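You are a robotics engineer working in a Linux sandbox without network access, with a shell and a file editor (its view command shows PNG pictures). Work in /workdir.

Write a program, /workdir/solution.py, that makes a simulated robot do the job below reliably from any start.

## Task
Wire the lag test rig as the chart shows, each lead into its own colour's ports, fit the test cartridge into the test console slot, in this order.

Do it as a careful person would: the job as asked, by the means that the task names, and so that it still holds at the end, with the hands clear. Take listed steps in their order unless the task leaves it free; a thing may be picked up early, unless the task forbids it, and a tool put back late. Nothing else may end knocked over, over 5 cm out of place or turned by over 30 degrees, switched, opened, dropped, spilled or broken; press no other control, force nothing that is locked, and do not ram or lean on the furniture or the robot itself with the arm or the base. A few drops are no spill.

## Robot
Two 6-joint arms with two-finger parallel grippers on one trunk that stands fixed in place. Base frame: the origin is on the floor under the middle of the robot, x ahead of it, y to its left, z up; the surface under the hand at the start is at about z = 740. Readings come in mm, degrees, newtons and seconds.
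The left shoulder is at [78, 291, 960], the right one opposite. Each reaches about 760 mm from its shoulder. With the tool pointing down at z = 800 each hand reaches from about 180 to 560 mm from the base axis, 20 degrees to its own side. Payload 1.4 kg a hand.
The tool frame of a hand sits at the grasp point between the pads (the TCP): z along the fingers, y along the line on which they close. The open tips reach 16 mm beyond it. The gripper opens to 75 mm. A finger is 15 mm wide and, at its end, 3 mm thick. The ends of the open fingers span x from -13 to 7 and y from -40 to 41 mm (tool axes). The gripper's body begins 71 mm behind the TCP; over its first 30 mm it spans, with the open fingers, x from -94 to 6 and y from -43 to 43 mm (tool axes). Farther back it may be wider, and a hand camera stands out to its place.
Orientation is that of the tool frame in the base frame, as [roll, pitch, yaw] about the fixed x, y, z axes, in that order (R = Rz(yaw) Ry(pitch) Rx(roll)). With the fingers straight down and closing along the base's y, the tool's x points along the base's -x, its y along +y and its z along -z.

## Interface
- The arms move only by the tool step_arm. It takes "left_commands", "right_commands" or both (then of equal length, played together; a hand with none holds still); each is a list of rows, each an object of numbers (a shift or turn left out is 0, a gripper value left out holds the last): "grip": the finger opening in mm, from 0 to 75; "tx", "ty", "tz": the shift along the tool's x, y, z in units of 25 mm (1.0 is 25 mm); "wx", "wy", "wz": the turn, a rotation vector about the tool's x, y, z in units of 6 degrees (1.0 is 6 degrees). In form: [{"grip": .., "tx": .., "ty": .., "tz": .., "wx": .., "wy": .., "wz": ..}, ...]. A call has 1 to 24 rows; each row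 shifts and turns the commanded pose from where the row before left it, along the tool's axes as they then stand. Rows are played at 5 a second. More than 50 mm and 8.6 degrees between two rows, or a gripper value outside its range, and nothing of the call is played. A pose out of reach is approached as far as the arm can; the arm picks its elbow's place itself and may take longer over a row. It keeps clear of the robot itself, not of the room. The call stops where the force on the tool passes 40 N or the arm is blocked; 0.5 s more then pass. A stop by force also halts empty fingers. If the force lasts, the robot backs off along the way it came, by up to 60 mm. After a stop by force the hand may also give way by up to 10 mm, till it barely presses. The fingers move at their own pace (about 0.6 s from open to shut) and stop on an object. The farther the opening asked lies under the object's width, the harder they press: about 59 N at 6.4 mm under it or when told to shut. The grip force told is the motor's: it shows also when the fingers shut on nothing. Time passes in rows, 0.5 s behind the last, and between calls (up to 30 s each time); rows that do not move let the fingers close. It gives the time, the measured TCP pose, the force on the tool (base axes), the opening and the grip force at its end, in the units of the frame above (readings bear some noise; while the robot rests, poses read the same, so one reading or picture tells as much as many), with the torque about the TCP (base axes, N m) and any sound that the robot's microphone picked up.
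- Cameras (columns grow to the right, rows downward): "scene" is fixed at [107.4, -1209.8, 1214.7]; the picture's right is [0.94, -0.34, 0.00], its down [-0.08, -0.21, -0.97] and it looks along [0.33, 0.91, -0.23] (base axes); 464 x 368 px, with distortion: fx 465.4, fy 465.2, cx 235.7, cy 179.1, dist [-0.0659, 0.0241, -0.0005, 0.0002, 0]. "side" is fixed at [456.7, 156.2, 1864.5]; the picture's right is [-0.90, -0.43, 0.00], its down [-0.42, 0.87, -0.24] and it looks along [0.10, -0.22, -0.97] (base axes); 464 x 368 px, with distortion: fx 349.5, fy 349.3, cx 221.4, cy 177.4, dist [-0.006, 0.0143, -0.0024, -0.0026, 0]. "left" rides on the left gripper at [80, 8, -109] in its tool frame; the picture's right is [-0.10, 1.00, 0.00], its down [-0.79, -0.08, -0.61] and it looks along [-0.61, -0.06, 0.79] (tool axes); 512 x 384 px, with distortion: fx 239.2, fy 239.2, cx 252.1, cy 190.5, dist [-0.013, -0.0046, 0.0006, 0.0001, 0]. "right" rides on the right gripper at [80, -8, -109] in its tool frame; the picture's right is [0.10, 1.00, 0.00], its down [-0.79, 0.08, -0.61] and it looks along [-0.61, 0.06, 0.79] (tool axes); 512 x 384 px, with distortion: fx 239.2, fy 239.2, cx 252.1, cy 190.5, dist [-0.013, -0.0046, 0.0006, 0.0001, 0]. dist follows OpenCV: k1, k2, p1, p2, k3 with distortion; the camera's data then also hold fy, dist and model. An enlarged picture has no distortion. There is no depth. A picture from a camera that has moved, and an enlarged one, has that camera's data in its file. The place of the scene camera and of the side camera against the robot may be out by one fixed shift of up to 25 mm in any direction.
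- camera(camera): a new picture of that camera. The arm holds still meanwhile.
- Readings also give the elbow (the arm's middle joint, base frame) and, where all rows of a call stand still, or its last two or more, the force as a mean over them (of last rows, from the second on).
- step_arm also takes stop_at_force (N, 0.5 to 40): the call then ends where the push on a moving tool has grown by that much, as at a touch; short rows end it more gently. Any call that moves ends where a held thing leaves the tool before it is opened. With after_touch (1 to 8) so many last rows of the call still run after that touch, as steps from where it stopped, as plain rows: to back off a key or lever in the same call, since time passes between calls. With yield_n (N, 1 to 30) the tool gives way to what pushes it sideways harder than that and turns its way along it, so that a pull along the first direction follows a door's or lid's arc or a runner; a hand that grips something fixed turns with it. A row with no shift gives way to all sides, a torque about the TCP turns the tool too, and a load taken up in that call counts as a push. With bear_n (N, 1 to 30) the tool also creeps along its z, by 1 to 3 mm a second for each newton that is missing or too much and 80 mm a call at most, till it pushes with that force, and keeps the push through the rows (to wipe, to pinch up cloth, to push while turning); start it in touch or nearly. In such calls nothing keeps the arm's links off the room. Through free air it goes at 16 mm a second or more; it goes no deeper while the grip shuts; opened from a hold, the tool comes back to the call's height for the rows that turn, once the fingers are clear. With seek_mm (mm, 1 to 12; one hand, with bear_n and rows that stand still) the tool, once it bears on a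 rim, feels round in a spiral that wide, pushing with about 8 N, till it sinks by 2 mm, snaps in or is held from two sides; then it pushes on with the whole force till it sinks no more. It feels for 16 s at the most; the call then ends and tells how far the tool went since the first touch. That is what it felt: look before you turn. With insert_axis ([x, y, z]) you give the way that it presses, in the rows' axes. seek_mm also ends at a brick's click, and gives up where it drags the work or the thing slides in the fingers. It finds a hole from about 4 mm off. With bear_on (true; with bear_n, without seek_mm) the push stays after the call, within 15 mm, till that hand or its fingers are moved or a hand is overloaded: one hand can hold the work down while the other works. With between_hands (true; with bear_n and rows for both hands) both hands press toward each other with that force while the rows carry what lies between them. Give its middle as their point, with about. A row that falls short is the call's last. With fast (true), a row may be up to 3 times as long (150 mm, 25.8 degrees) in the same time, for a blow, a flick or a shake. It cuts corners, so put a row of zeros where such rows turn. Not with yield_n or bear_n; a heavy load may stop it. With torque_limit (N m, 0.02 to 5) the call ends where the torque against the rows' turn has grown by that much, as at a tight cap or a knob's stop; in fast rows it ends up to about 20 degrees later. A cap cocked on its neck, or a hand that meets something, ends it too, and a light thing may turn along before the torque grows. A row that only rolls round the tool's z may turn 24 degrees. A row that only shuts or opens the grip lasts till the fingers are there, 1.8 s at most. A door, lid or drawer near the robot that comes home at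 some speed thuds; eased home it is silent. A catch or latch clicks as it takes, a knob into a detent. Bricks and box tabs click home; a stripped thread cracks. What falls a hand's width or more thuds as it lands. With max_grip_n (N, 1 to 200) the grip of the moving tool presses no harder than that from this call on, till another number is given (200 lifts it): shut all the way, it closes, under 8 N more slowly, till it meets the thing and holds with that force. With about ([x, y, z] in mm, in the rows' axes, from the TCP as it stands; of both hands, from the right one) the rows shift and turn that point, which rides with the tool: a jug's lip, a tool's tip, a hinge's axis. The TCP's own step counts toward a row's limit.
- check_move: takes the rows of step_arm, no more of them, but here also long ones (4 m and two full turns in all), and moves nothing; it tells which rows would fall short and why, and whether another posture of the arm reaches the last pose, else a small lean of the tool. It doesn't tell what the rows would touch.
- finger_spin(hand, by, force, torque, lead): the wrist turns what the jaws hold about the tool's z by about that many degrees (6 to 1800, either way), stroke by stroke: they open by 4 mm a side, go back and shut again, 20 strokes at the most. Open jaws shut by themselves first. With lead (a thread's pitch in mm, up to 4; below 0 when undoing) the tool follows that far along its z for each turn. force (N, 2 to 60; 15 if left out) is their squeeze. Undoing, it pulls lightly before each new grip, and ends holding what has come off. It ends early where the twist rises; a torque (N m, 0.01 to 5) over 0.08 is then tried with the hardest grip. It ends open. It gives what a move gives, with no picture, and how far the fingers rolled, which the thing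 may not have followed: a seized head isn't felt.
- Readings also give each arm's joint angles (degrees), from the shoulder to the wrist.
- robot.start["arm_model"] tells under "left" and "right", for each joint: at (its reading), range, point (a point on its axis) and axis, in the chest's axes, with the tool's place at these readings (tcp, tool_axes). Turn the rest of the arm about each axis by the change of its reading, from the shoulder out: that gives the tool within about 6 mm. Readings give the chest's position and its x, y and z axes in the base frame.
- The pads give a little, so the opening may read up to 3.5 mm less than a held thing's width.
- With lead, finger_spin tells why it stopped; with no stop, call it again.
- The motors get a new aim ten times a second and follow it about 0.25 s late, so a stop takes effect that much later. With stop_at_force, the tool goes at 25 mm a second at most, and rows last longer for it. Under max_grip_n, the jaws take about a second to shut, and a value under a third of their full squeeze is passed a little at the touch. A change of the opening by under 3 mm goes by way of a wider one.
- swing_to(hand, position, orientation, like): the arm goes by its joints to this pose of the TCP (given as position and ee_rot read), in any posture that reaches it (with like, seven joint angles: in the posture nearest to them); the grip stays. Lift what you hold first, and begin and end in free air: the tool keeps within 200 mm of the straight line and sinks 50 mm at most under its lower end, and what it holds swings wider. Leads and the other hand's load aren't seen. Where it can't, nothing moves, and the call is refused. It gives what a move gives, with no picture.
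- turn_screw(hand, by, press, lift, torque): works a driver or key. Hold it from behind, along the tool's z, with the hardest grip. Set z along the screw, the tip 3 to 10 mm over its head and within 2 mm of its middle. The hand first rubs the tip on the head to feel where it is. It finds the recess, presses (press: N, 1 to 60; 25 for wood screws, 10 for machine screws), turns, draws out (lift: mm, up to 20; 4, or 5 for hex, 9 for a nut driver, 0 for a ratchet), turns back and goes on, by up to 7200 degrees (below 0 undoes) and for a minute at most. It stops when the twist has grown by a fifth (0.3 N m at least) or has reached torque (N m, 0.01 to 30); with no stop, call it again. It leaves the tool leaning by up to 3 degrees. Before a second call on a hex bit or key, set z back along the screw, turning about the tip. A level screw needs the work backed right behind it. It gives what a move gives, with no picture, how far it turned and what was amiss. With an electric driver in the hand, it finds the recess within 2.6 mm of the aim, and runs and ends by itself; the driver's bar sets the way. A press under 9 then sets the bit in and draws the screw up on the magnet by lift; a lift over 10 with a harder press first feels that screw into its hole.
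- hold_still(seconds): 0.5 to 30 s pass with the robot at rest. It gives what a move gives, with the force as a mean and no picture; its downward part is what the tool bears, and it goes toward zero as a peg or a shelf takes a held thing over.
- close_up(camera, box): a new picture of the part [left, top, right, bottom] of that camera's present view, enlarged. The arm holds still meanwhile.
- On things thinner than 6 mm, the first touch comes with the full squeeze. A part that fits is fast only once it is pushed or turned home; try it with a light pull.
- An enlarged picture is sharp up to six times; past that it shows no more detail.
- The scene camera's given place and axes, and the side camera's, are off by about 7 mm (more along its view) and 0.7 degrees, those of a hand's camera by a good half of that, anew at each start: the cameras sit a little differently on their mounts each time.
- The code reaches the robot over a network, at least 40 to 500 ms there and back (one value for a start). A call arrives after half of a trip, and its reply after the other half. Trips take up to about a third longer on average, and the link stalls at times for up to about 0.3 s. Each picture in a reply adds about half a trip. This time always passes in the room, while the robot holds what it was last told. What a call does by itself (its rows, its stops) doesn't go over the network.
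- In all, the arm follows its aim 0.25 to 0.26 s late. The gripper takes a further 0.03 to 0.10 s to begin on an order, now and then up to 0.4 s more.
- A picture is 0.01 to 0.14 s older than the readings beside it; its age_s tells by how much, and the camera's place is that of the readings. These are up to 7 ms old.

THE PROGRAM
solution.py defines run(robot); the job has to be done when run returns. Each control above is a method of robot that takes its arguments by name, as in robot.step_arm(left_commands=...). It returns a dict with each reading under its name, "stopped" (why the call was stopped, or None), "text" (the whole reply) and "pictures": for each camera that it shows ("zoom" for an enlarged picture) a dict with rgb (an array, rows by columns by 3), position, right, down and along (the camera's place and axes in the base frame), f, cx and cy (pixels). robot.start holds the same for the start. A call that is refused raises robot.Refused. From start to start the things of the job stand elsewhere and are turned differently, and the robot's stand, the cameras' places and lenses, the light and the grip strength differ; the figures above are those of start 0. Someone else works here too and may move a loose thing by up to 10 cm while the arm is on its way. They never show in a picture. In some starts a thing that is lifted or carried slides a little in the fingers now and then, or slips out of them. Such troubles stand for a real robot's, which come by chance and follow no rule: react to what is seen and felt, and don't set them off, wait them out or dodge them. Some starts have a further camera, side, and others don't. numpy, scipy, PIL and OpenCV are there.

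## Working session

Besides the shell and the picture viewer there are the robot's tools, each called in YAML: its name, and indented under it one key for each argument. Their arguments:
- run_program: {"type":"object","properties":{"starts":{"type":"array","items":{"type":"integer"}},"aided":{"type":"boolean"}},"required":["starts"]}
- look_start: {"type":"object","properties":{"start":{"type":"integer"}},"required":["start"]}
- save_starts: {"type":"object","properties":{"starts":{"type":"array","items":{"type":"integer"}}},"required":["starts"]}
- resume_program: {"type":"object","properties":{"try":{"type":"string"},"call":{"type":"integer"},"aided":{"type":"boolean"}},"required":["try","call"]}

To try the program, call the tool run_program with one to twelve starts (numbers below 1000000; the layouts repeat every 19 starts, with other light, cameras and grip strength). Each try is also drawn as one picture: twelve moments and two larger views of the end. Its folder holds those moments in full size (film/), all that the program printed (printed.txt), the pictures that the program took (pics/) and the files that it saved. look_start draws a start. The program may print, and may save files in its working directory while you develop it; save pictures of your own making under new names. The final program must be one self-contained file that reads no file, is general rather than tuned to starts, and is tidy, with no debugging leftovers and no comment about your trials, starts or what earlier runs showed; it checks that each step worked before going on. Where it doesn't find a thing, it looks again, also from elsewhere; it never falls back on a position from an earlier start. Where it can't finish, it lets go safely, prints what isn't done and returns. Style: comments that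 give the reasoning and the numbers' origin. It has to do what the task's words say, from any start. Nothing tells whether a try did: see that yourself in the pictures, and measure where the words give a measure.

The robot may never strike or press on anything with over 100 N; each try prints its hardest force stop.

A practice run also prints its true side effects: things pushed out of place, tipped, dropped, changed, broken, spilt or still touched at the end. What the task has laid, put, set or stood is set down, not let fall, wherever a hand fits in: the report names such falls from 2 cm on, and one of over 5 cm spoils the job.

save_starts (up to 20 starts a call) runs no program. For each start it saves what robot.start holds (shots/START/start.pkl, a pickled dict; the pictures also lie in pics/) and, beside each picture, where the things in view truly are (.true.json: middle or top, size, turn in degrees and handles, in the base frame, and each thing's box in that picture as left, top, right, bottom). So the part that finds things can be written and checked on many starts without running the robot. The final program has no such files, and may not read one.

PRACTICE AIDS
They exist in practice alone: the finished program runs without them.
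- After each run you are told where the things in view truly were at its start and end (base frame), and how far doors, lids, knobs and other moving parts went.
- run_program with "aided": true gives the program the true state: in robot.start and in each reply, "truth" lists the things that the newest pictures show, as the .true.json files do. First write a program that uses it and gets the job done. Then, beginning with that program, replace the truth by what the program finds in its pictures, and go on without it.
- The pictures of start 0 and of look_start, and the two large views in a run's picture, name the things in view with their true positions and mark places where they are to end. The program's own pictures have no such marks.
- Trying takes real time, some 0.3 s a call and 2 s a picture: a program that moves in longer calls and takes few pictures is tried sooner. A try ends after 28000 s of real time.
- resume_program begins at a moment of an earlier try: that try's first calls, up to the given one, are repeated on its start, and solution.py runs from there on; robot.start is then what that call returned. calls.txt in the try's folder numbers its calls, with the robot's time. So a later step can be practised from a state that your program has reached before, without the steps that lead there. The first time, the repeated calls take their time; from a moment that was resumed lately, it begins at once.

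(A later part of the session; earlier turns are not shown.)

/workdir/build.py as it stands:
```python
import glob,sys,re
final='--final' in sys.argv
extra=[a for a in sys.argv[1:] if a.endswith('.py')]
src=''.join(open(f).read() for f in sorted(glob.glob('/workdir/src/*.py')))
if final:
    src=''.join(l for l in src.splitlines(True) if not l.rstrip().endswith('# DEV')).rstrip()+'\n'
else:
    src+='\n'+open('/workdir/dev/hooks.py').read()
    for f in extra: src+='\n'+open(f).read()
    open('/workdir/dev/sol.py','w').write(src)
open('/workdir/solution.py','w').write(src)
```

View /workdir/tmp/a.png

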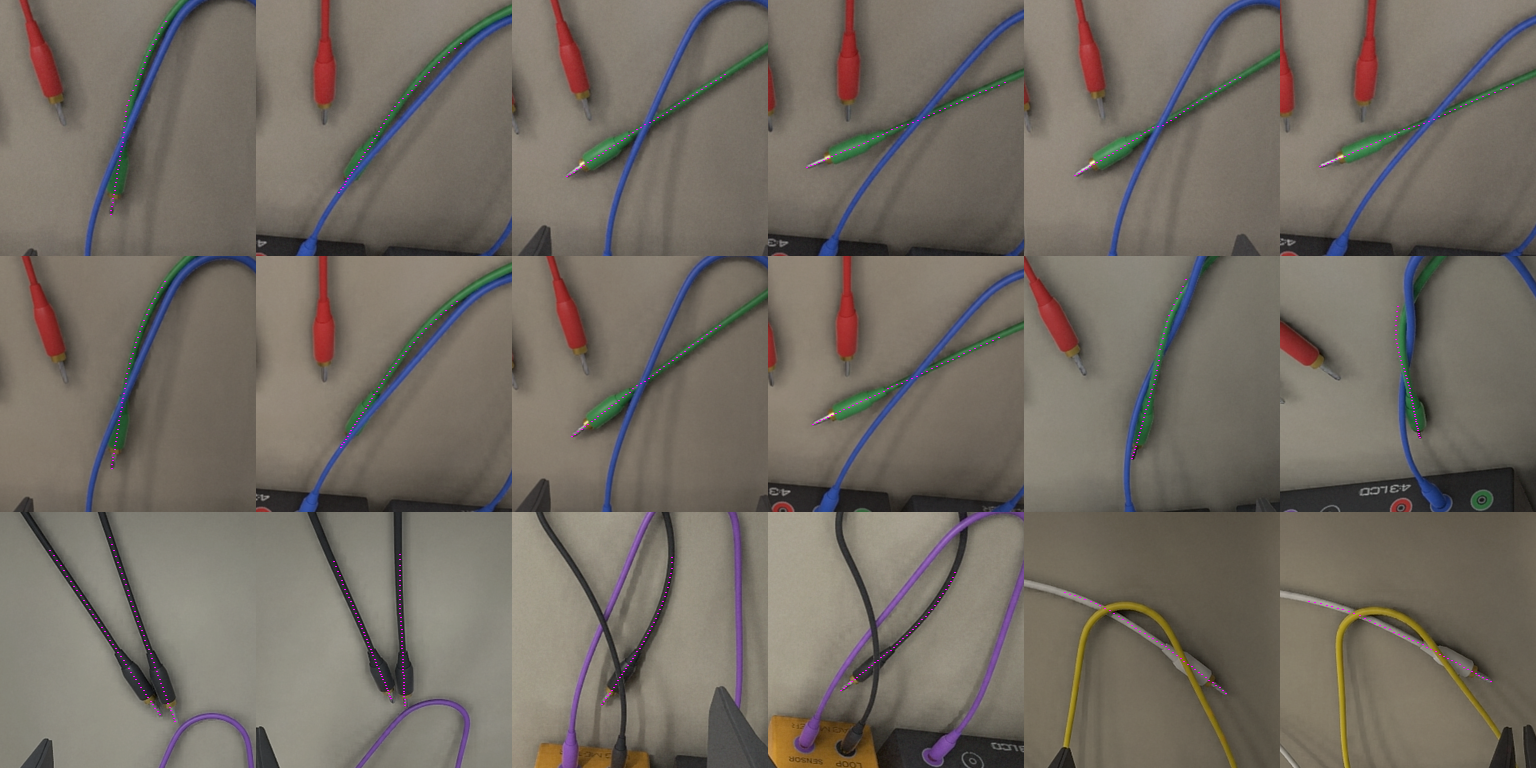

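```bash
cd /workdir && python3 build.py && wc -l src/*.py solution.py && ls runs | tail -15 && cat sm.sh
```

```text
   112 src/a_head.py
   312 src/b_arm.py
   115 src/c_picture.py
   243 src/d_rig.py
    92 src/e_edges.py
    90 src/f_plug.py
    54 src/g_cartridge.py
   133 src/h_scene.py
   225 src/m_job.py
   157 src/n_grasp.py
   388 src/p_wire.py
   248 src/r_fit.py
    26 src/z_run.py
  2241 solution.py
  4436 total
023_start56
023_start58
023_start63
024_start40
024_start42
024_start47
024_start48
024_start49
024_start50
024_start52
024_start53
024_start54
024_start56
024_start59
024_start75
#!/bin/bash
# sm.sh RUN : one summary per start
for d in /workdir/runs/$1_start*; do f=$d/log.txt
echo "$(basename $d) calls $(tail -1 $f | cut -d' ' -f1) picks $(grep -c PLUG $f) anew $(grep -c 'lay anew' $f) miss $(grep -c MISS $f) stop $(grep -c STOP $f) mindepth $(grep CHECK $f | tail -14 | awk '{print $4}' | sort -n | head -1) | $(grep FAILED $f | sed -E 's/FAILED (next_plug )?//; s/the //g; s/fingers have //; s/, or on more than it//; s/another lead has come up with plug/SNAG/; s/no longer shows where it lay/GONE/' | cut -c1-50 | tr '\n' ' ' | cut -c1-${W:-400})"; done
```

```bash
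cd /workdir && cat src/a_head.py src/b_arm.py
```

```text
"""Wire the lag test rig (seven leads, fourteen plugs), then fit the test cartridge.

The arms' readings are some degrees off, so the program first calibrates both arms on the rig's
own port rings and goes on refining that with every picture of them. Each plug is measured where
it lies, again in the fingers, and is then steered to its hole in enlarged pictures that show pin
and ring together. Lengths are mm, angles degrees, forces N. Sizes of things were measured in
enlarged pictures; where things stand is always found anew.
"""
import collections
import contextlib
import functools
import itertools

import cv2
import numpy as np
from scipy import ndimage
from scipy.spatial import ConvexHull, cKDTree

X, Y, Z = np.eye(3)

# ---------------------------------------------------------------------------- the things' sizes
# The rig's frame: origin on the bench under the first port, x into the fronts, y to the left.
# The ports in the chart's order, with each one's distance to the right of the first.
PORTS = [("yellow", 0), ("white", 36),
         ("yellow", 135), ("white", 169), ("green", 219), ("blue", 253), ("red", 287),
         ("green", 357), ("blue", 391), ("red", 425), ("black", 487), ("purple", 523),
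         ("black", 600), ("purple", 636)]
PORT_HEIGHT = 29.5
# Radii at which a port changes colour: hole, metal rim, casing, coloured ring, grey border.
RING_EDGES = np.array([2.3, 2.9, 4.5, 8.3, 9.1])
# Hues with the bench balanced to BENCH_RGB; white and black are told by brightness.
HUES = {"red": 2, "yellow": 49, "green": 128, "blue": 226, "purple": 274}
COLOURS = list(dict(PORTS))
BENCH_RGB = np.array([0.54, 0.50, 0.43], np.float32)


def ports_of(colour):
    return [index for index, port in enumerate(PORTS) if port[0] == colour]


class Failed(Exception):
    """A step did not work; the message says what was seen or felt."""


# ------------------------------------------------------------------------------------- geometry
def rot(vector):
    """Rotation matrix of a rotation vector in degrees."""
    return cv2.Rodrigues(np.radians(np.asarray(vector, float)))[0]


def rotvec(matrix):
    """Rotation vector in degrees; cv2 rounds tiny turns to zero, so those are read off directly."""
    sine = (matrix - matrix.T)[[2, 0, 1], [1, 2, 0]] / 2
    small = norm(sine) < 1e-3 and np.trace(matrix) > 0
    return np.degrees(sine if small else cv2.Rodrigues(matrix)[0].ravel())


def norm(v):
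    return np.linalg.norm(v, axis=-1)


def unit(v):
    return v / np.maximum(norm(v), 1e-9)[..., None]


def wrap(angle):
    return (angle + 180) % 360 - 180


def ramp(value, zero, one):
    """0 at the first limit, 1 at the second, and level beyond them."""
    return np.clip((value - zero) / (one - zero), 0, 1)


def heading(v):
    return np.degrees(np.arctan2(v[1], v[0]))


def level(yaw):
    """The level unit vector with that heading."""
    return np.array([np.cos(np.radians(yaw)), np.sin(np.radians(yaw)), 0.0])


def orthonormal(matrix):
    u, _, v = np.linalg.svd(matrix)
    return u @ v


def hand_axes(pitch, yaw=0.0, roll=0.0):
    """Tool axes with the fingers raised by pitch from straight down toward the heading yaw."""
    return rot(yaw * Z) @ rot(roll * X) @ rot(-pitch * Y) @ np.diag([-1.0, 1.0, -1.0])


def putting(point, target, axes):
    """The hand's pose, with these axes, that puts a point of the tool frame on target."""
    return target - axes @ point, axes


def grid(origin, axis_a, values_a, axis_b, values_b):
    """Points of a plane: rows run along axis_a, columns along axis_b."""
    return origin + values_a[:, None, None] * axis_a + values_b[None, :, None] * axis_b


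def plan_distance(points, others):
    """Each point's distance, seen from above, from the nearest of the others; 100 at most."""
    return np.minimum(cKDTree(others[:, :2]).query(points[..., :2])[0], 100)


def box_corners(low, high):
    return np.array(list(itertools.product(*zip(low, high))), float)


# --------------------------------------------------------------------------------------- an arm
JOINTS = [0, 1, 3, 4, 5, 6]                     # the third of the seven listed joints is a dummy
# Identified from the gap between commanded and read angles, in free air and pressing on the bench.
STIFFNESS = np.radians([80, 80, 80, 10, 10, 10])            # N m per degree
FRICTION = np.array([0.35, 1.3, 0.9, 0.65, 0.6, 0.6])       # degrees of lag before a joint moves
DAMPING = np.array([0, 0, 0, 0.15, 0.15, 0.15])             # s by which the wrist trails the rest
# Identified by comparing the readings with camera poses from pictures: behind the motor each
# joint has some play (degrees) and gives elastically (degrees per N m).
PLAY = np.array([0.14, 0, 0, 0, 0.2, 0.05])
GIVE = np.array([0.06, 0.035, 0.02, 0.2, 0.2, 0.5])
# At rest a joint sticks, and then jumps. The smallest steps come from a kick of one row: the step
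# is KICK_GAIN times what the kick has over KICK, at least LEAST_STEP, give or take STEP_SCATTER.
KICK = np.array([1.0, 2.4, 1.65, 1.35, 1.15, 1.15])
KICK_GAIN = np.array([0.6, 0.5, 0.75, 0.52, 0.53, 0.55])
LEAST_STEP = np.array([0.1, 0.18, 0.3, 0.2, 0.17, 0.2])
STEP_SCATTER = np.array([0.12, 0.15, 0.25, 0.12, 0.12, 0.2])
MOST_BIAS = np.array([1.0, 1.5, 2, 4, 4, 1])                # degrees; about 4 N at the fingers
ROW_TIME = 0.2
# A finger as convex pieces, by their corners: tool x, distance out from the pad's face, tool z.
# First the pad and the rounded tip behind it, which are exact; then the rest, which is generous.
FINGER = [[(5.2, 0, 13.8), (-5.7, 0, 13.8), (-27.1, 0, -10.8), (5.2, 1, 13.8), (5.2, 4, -20.8)],
          [(5.2, 1.65, 14.75), (5.2, 2.35, 14.65), (5.2, 3.1, 13.6), (5.2, 9.3, -20.8),
           (5.2, 1, 13.8), (5.2, 1, -20.8)],
          [(6, 0, -20), (6, 9.3, -20), (-27, 0, -10), (-27, 8, -10), (6, 0, -71), (6, 25, -52),
           (6, 25, -71), (-94, 0, -52), (-94, 25, -52), (-94, 25, -71)]]
HAND = [box_corners((-94, -48, -101), (6, 48, -68)), box_corners((-90, -40, -190), (35, 40, -101)),
        box_corners((64, -24, -125), (96, 24, -93))]        # gripper, wrist, camera


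def finger_pieces(gap, pieces=FINGER):
    """Corner points (tool frame) of the convex pieces of both fingers at that opening."""
    return [(np.array(piece) + gap / 2 * Y) * [1, side, 1] for side in (-1, 1) for piece in pieces]


def hand_clearance(points, gap):
    """How far each point (tool frame) lies outside the fingers, the gripper and its camera."""
    solids = finger_pieces(gap, [FINGER[0] + FINGER[1] + [(-27.1, 6, -10.8), (-5.7, 3, 13.8)], FINGER[2]])
    planes = [ConvexHull(solid).equations for solid in solids + HAND]
    return np.min([(points @ faces[:, :3].T + faces[:, 3]).max(1) for faces in planes], 0)


class Arm:
    """Kinematics and joint-space control of one arm. Poses are true ones unless called read."""

    def __init__(self, robot, side):
        self.robot, self.side, self.sign = robot, side, 1 if side == "left" else -1
        model = robot.start["arm_model"][side]
        self.chest = chest = np.round(robot.start["chest position"])
        self.zero = np.array(model["at"])[JOINTS]
        self.points = np.array(model["point"])[JOINTS] + chest
        self.axes = unit(np.array(model["axis"])[JOINTS])
        self.tcp = np.array(model["tcp"]) + chest
        self.tool = orthonormal(np.array(model["tool_axes"]).T)
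        self.low, self.high = (np.array(model["range"])[JOINTS] + [2, -2]).T
        self.low[2] = 18.0                      # the elbow is straight at 14 and is stopped at 16
        first = robot.start["pictures"][side]
        self.mount = self.tool.T @ (first["position"] - self.tcp)
        self.mount_axes = self.tool.T @ camera_axes(first)
        # Calibrated errors: joint zeros (6), camera shift (3), camera turn (3), and the error of
        # the TCP in the start pose (3), which is only some mm however wrong the joint zeros are.
        self.errors = np.zeros(15)
        self.start_levers = self.jacobian(self.zero)[:3]
        self.lag = np.array([-FRICTION, FRICTION])          # when last moving down, and up
        self.bias = np.zeros(6)                 # the lead that a steady load needs, such as a cable's
        self.kick = np.array([KICK, KICK])
        self.command = (self.tcp.copy(), self.tool.copy())
        self.q = self.q_command = self.zero.copy()
        self.way = np.zeros(6)                  # from -1 to 1: on which side the play is taken up
        self.heard, self.in_step, self.squeezing = "", True, False
        self.take(robot.start)

    def forward(self, q):
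        """TCP, tool axes, and each joint's axis and a point on it, at the joint angles q."""
        turn, shift, axes, points = np.eye(3), np.zeros(3), [], []
        for axis, point, angle in zip(self.axes, self.points, q - self.zero):
            axes.append(turn @ axis)
            points.append(turn @ point + shift)
            step = rot(axis * angle)
            shift, turn = shift + turn @ (point - step @ point), turn @ step
        return turn @ self.tcp + shift, turn @ self.tool, np.array(axes), np.array(points)

    def jacobian(self, q, point=np.zeros(3)):
        """Shift of a tool point (mm) and turn of the tool (degrees) per degree of each joint."""
        p, r, axes, points = self.forward(q)
        return np.vstack([np.radians(np.cross(axes, p + r @ point - points)).T, axes.T])

    def inverse(self, p, r, q):
        """Joint angles near q for that pose, or None if it is out of reach."""
        for _ in range(40):
            now, axes = self.forward(q)[:2]
            miss = np.r_[p - now, rotvec(r @ axes.T)]
            if abs(miss).max() < 0.01:
                return q
            j = self.jacobian(q)
            step = np.linalg.solve(j.T @ j + 1e-4 * np.eye(6), j.T @ miss)
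            q = np.clip(q + step / max(1, abs(step).max() / 20), self.low - 3, self.high + 6)
        return None

    def weight_torque(self, q):
        """What the motors need to carry the arm; rough link masses (kg) are good enough."""
        p, r, axes, at = self.forward(q)
        masses = [(1.5, (at[1] + at[2]) / 2), (1.0, (at[2] + at[3]) / 2), (0.45, at[4]),
                  (0.4, at[5]), (0.7, p + r @ [-40, 0, -80])]
        torque = np.zeros(6)
        for n, (mass, centre) in enumerate(masses, 2):
            torque[:n] += (np.cross(centre - at[:n], mass * 9.81e-3 * Z) * axes[:n]).sum(1)
        return torque

    def misreading(self, torque):
        """True minus read joint angles under those motor torques."""
        return self.errors[:6] - PLAY * np.tanh(torque / 0.2) - GIVE * torque

    @property
    def base_shift(self):
        return self.errors[12:] - self.start_levers @ self.errors[:6]

    @property
    def at_rest(self):
        """The command under which the arm stays where it is and presses on nothing."""
        return self.q + self.bias

    def motor_torque(self, q):
        lead = self.q_command - q
        pressing = lead - np.clip(lead, -1.3 * FRICTION, 1.3 * FRICTION)
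        return self.weight_torque(q) + STIFFNESS * (FRICTION * self.way + pressing)

    def pose(self, loaded=True):
        torque = self.motor_torque(self.q) if loaded else self.weight_torque(self.q)
        p, r = self.forward(self.q + self.misreading(torque))[:2]
        return p + self.base_shift, r

    def where(self, point):
        p, r = self.pose()
        return p + r @ point

    def reaches(self, p, r, leeway=0):
        """Whether that pose is well inside the joints' ranges and clear of the robot's own body.

        Near the stretch the hand strays from its readings by a centimetre, the sooner the more the
        wrist misreads. With the elbow folded to 157 degrees the wrist meets the shoulder. The robot
        holds all of the hand off to x = 170 below the chest, and to x = 112 before the shoulders.
        """
        x, _, z = (p + np.vstack(HAND) @ r.T).T
        q = self.angles_for(p, r, np.array([0, 30, 95, 40, 90, 0.0]))
        return (q is not None and 38 + 2.2 * abs(self.errors[3]) - leeway < q[2] < 153
                and np.all((q > self.low + 6) & (q < self.high - 6))
                and np.all(x > np.where(z < self.chest[2] - 85, 178, 128)))

    def angles_for(self, p, r, near=None):
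        """The readings at which the hand truly has that pose, or None if out of reach."""
        q = self.inverse(p - self.base_shift, r, self.q if near is None else near)
        if q is None:
            return None
        q = q - self.misreading(self.weight_torque(q))
        return q if np.all((q > self.low) & (q < self.high)) else None

    def take(self, reply):
        self.reply = reply
        # The angles are rounded to 0.1 degrees, which is 0.9 mm at the hand; its position is finer.
        q = np.array(reply[self.side + "_joint angles"])[JOINTS]
        levers = self.jacobian(q)[:3]
        miss = reply[self.side + "_position"] - self.forward(q)[0]
        q = q + levers.T @ np.linalg.solve(levers @ levers.T + 20 * np.eye(3), miss)
        moved, lead = (q - self.q) * (abs(q - self.q) > 0.06), self.q_command - q
        driven = abs(lead) > np.where(moved, 0.6, 1.5) * FRICTION
        self.q, self.way = q, np.where(driven, np.sign(lead), np.clip(self.way + moved / 0.12, -1, 1))
        self.heard += str(reply.get("heard", ""))
        self.gap = reply[self.side + "_finger_gap"]
        self.force = np.array(reply[self.side + "_wrist_force"])

    def play(self, commands, grip=None, rest=2):
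        """Command these joint angles, one a row, then let the slow wrist come to rest."""
        rows, (p, r) = [], self.command
        for q in commands:
            goal, axes = self.forward(np.clip(q, self.low - 1, self.high + 1))[:2]
            shift, turn = goal - p, rotvec(r.T @ axes)
            parts = int(max(norm(shift) / 48, norm(turn) / 8.3)) + 1    # a row's limits
            for _ in range(parts):
                values = np.r_[r.T @ shift / 25, turn / 6] / parts
                rows.append(dict(zip(("tx", "ty", "tz", "wx", "wy", "wz"), map(float, values))))
                r = r @ rot(turn / parts)
            p, self.q_command = goal, np.clip(q, self.low - 1, self.high + 1)
        rows += [{"tx": 0.0} for _ in range(rest)]
        if grip is not None:
            rows[0]["grip"], self.squeezing = float(grip), grip == 0
        self.command = (p, r)
        for first in range(0, len(rows), 24):
            self.take(self.robot.step_arm(**{self.side + "_commands": rows[first:first + 24]}))
            if self.reply["stopped"] or "out of reach" in self.reply["text"]:
                log("STOP", [l for l in self.reply["text"].split("\n") if not l.startswith(("left_", "right_", "chest"))])  # DEV
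                # Either changes the robot's commanded pose; all that is known is that it is near the hand.
                lead = 0 if self.reply["stopped"] else np.clip(self.q_command - self.q, -FRICTION, FRICTION)
                self.q_command, self.bias, self.in_step = self.q + lead, np.zeros(6), False
                self.command = self.forward(self.q_command)[:2]
                raise Failed(f"{self.side} arm: {self.reply['stopped'] or 'the robot holds the hand off'}")

    def get_in_step(self):
        """In free air, find the commanded pose again: going to and fro, friction cancels out."""
        step, lags = np.where(self.q - self.low > self.high - self.q, -1.0, 1.0), []
        step[1] = -1.0                          # the shoulder goes up first
        start, self.in_step = self.q_command, True
        for sizes in ((2, 4, 5), (3, 1, 0)):
            self.play([start + size * step for size in sizes], rest=3)
            lags.append(self.q_command - self.q)
        self.q_command, self.bias = start - np.mean(lags, 0), np.zeros(6)
        log("resync", self.q_command - start)  # DEV
        self.command = self.forward(self.q_command)[:2]

    def grip(self, opening):
        self.play([], grip=opening, rest=2)

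    def pressing(self, point, force, ahead=0.0, eagerness=0.7):
        """The command under which a tool point presses with that force and is about to follow it.

        The wrist is eight times softer than the arm, so a command straight ahead would press askew.
        """
        levers = self.jacobian(self.q, point)
        rates = np.linalg.solve(levers.T @ levers + 0.01 * np.eye(6), levers[:3].T @ unit(force))
        friction = np.where(rates > 0, self.lag[1], self.lag[0]) * ramp(abs(rates), 0, 0.02)
        load = np.degrees(levers[:3].T @ force) / 1000 / STIFFNESS
        return self.at_rest + ahead * rates + eagerness * friction * [1, 1, 1, 0, 0, 0] + load

    def ease_to(self, command, then=(), rest=1):
        """Change the command by at most 2.5 degrees a row, so that the force changes gently."""
        count = int(abs(command - self.q_command).max() / 2.5) + 2
        self.play(list(np.linspace(self.q_command, command, count)[1:]) + list(then), rest=rest)

    def follow(self, path, grip=None, rest=2):
        """Move the joints along path, leading each by its friction in the way that it goes."""
        commands, before = [], self.q
        lead = np.clip(self.q_command - self.at_rest, *self.lag)
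        for q in path:
            step = q - before
            wanted = np.where(step > 0, self.lag[1], self.lag[0])
            lead = np.where(abs(step) > 0.02, wanted, 0.8 * lead)
            commands.append(q + self.bias + lead + DAMPING * step / ROW_TIME)
            before = q
        start = self.q
        self.play(commands + [path[-1] + self.bias + lead], grip, rest - 1)
        # What is left of the lead beyond friction is borne by a load.
        lead, slack = self.q_command - self.q, FRICTION + DAMPING * abs(step)
        self.bias = np.clip(np.clip(self.bias * [0.8, 0.8, 0.8, 0.3, 0.3, 0.3], lead - slack, lead + slack),
                            -MOST_BIAS, MOST_BIAS)
        # A joint that has just slid to rest in free air shows its present friction.
        slid = ((self.q - start) * np.sign(step) > 0.15) & (abs(step) > 0.02)
        seen = np.clip((lead - self.bias) * np.sign(step), 0.3 * FRICTION, 1.5 * FRICTION)
        for joint in np.flatnonzero(slid):
            way = int(step[joint] > 0)
            self.lag[way, joint] += 0.5 * (seen[joint] * np.sign(step[joint]) - self.lag[way, joint])

    def move(self, *poses, grip=None, step=30.0, rest=2, insist=True):
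        """Go through the poses (position, axes) in straight lines, by step mm a row.

        What is out of reach on the way is left out, and so is the end unless it is insisted on.
        """
        (p, r), q, path = self.pose(loaded=False), self.q, []
        for goal, axes in poses:
            turn = rotvec(axes @ r.T)
            parts = int(max(norm(goal - p) / step, norm(turn) / 6)) + 1
            for share in np.arange(1, parts + 1) / parts:
                found = self.angles_for(p + share * (goal - p), rot(share * turn) @ r, q)
                end = insist and share == 1 and goal is poses[-1][0]
                if found is not None and (end or found[2] > 24):
                    q = found
                    path.append(q)
                elif end:
                    raise Failed(f"the {self.side} hand cannot reach {np.round(goal)}")
            p, r = goal, axes
        self.follow(path or [q], grip, rest)

    def shift(self, *offsets, **options):
        """Go to these offsets from here. Straight up or down, no sideways joint stirs."""
        p, r = self.pose(loaded=False)
        self.move(*((p + offset, r) for offset in offsets), **options)

    def nudge(self, step):
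        """A small step of the joints: by kicks if it is tiny, learning how hard they must be."""
        start, way = self.q, (step > 0).astype(int)
        if abs(step).max() > 1.5:
            return self.follow([start + step / 2, start + step])
        kick = np.sign(step) * (self.kick[way, range(6)] + abs(step) / KICK_GAIN)
        self.play([self.at_rest + kick, self.at_rest + step], rest=0)
        short = step - (self.q - start)
        # A shortfall well over the scatter means a load; the rest is put down to the kick.
        load = short - np.clip(short, -2 * STEP_SCATTER, 2 * STEP_SCATTER)
        self.bias = np.clip(self.bias + load, -MOST_BIAS, MOST_BIAS)
        short = (short - load) * np.sign(step)
        self.kick[way, range(6)] = np.clip(self.kick[way, range(6)] + 0.6 * short / KICK_GAIN,
                                           0.6 * KICK, 1.7 * KICK)
        log("   nudge", step, self.q - start, self.bias, lvl=2)  # DEV

    def settle(self, point, target, axes, tolerance, weights, tries, per_degree=0.25):
        """Nudge till the readings put a tool point on target; weights say which misses matter.

        Every joint that moves adds scatter, so the set of joints that promises most is used.
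        """
        for left in range(tries, -1, -1):
            p, r = self.pose()
            miss = np.r_[weights @ (target - p - r @ point), per_degree * rotvec(axes @ r.T)]
            log("  settle", miss[:3], miss[3:] / per_degree, lvl=2)  # DEV
            if norm(miss[:3]) < tolerance and norm(miss[3:]) < 0.6 or not left:
                return norm(miss[:3])
            levers = self.jacobian(self.q, point)
            levers, options = np.vstack([weights @ levers[:3], per_degree * levers[3:]]), []
            for used in np.array(list(itertools.product((0, 1), repeat=6)))[1:]:
                step = np.linalg.lstsq(levers * used, miss, rcond=1e-6)[0]
                step = used * np.sign(step) * np.maximum(abs(step), LEAST_STEP)
                scatter = levers * (used * STEP_SCATTER + 0.1 * abs(step))
                options.append((norm(miss - levers @ step) ** 2 + (scatter ** 2).sum(), list(step)))
            self.nudge(np.array(min(options)[1]))
```

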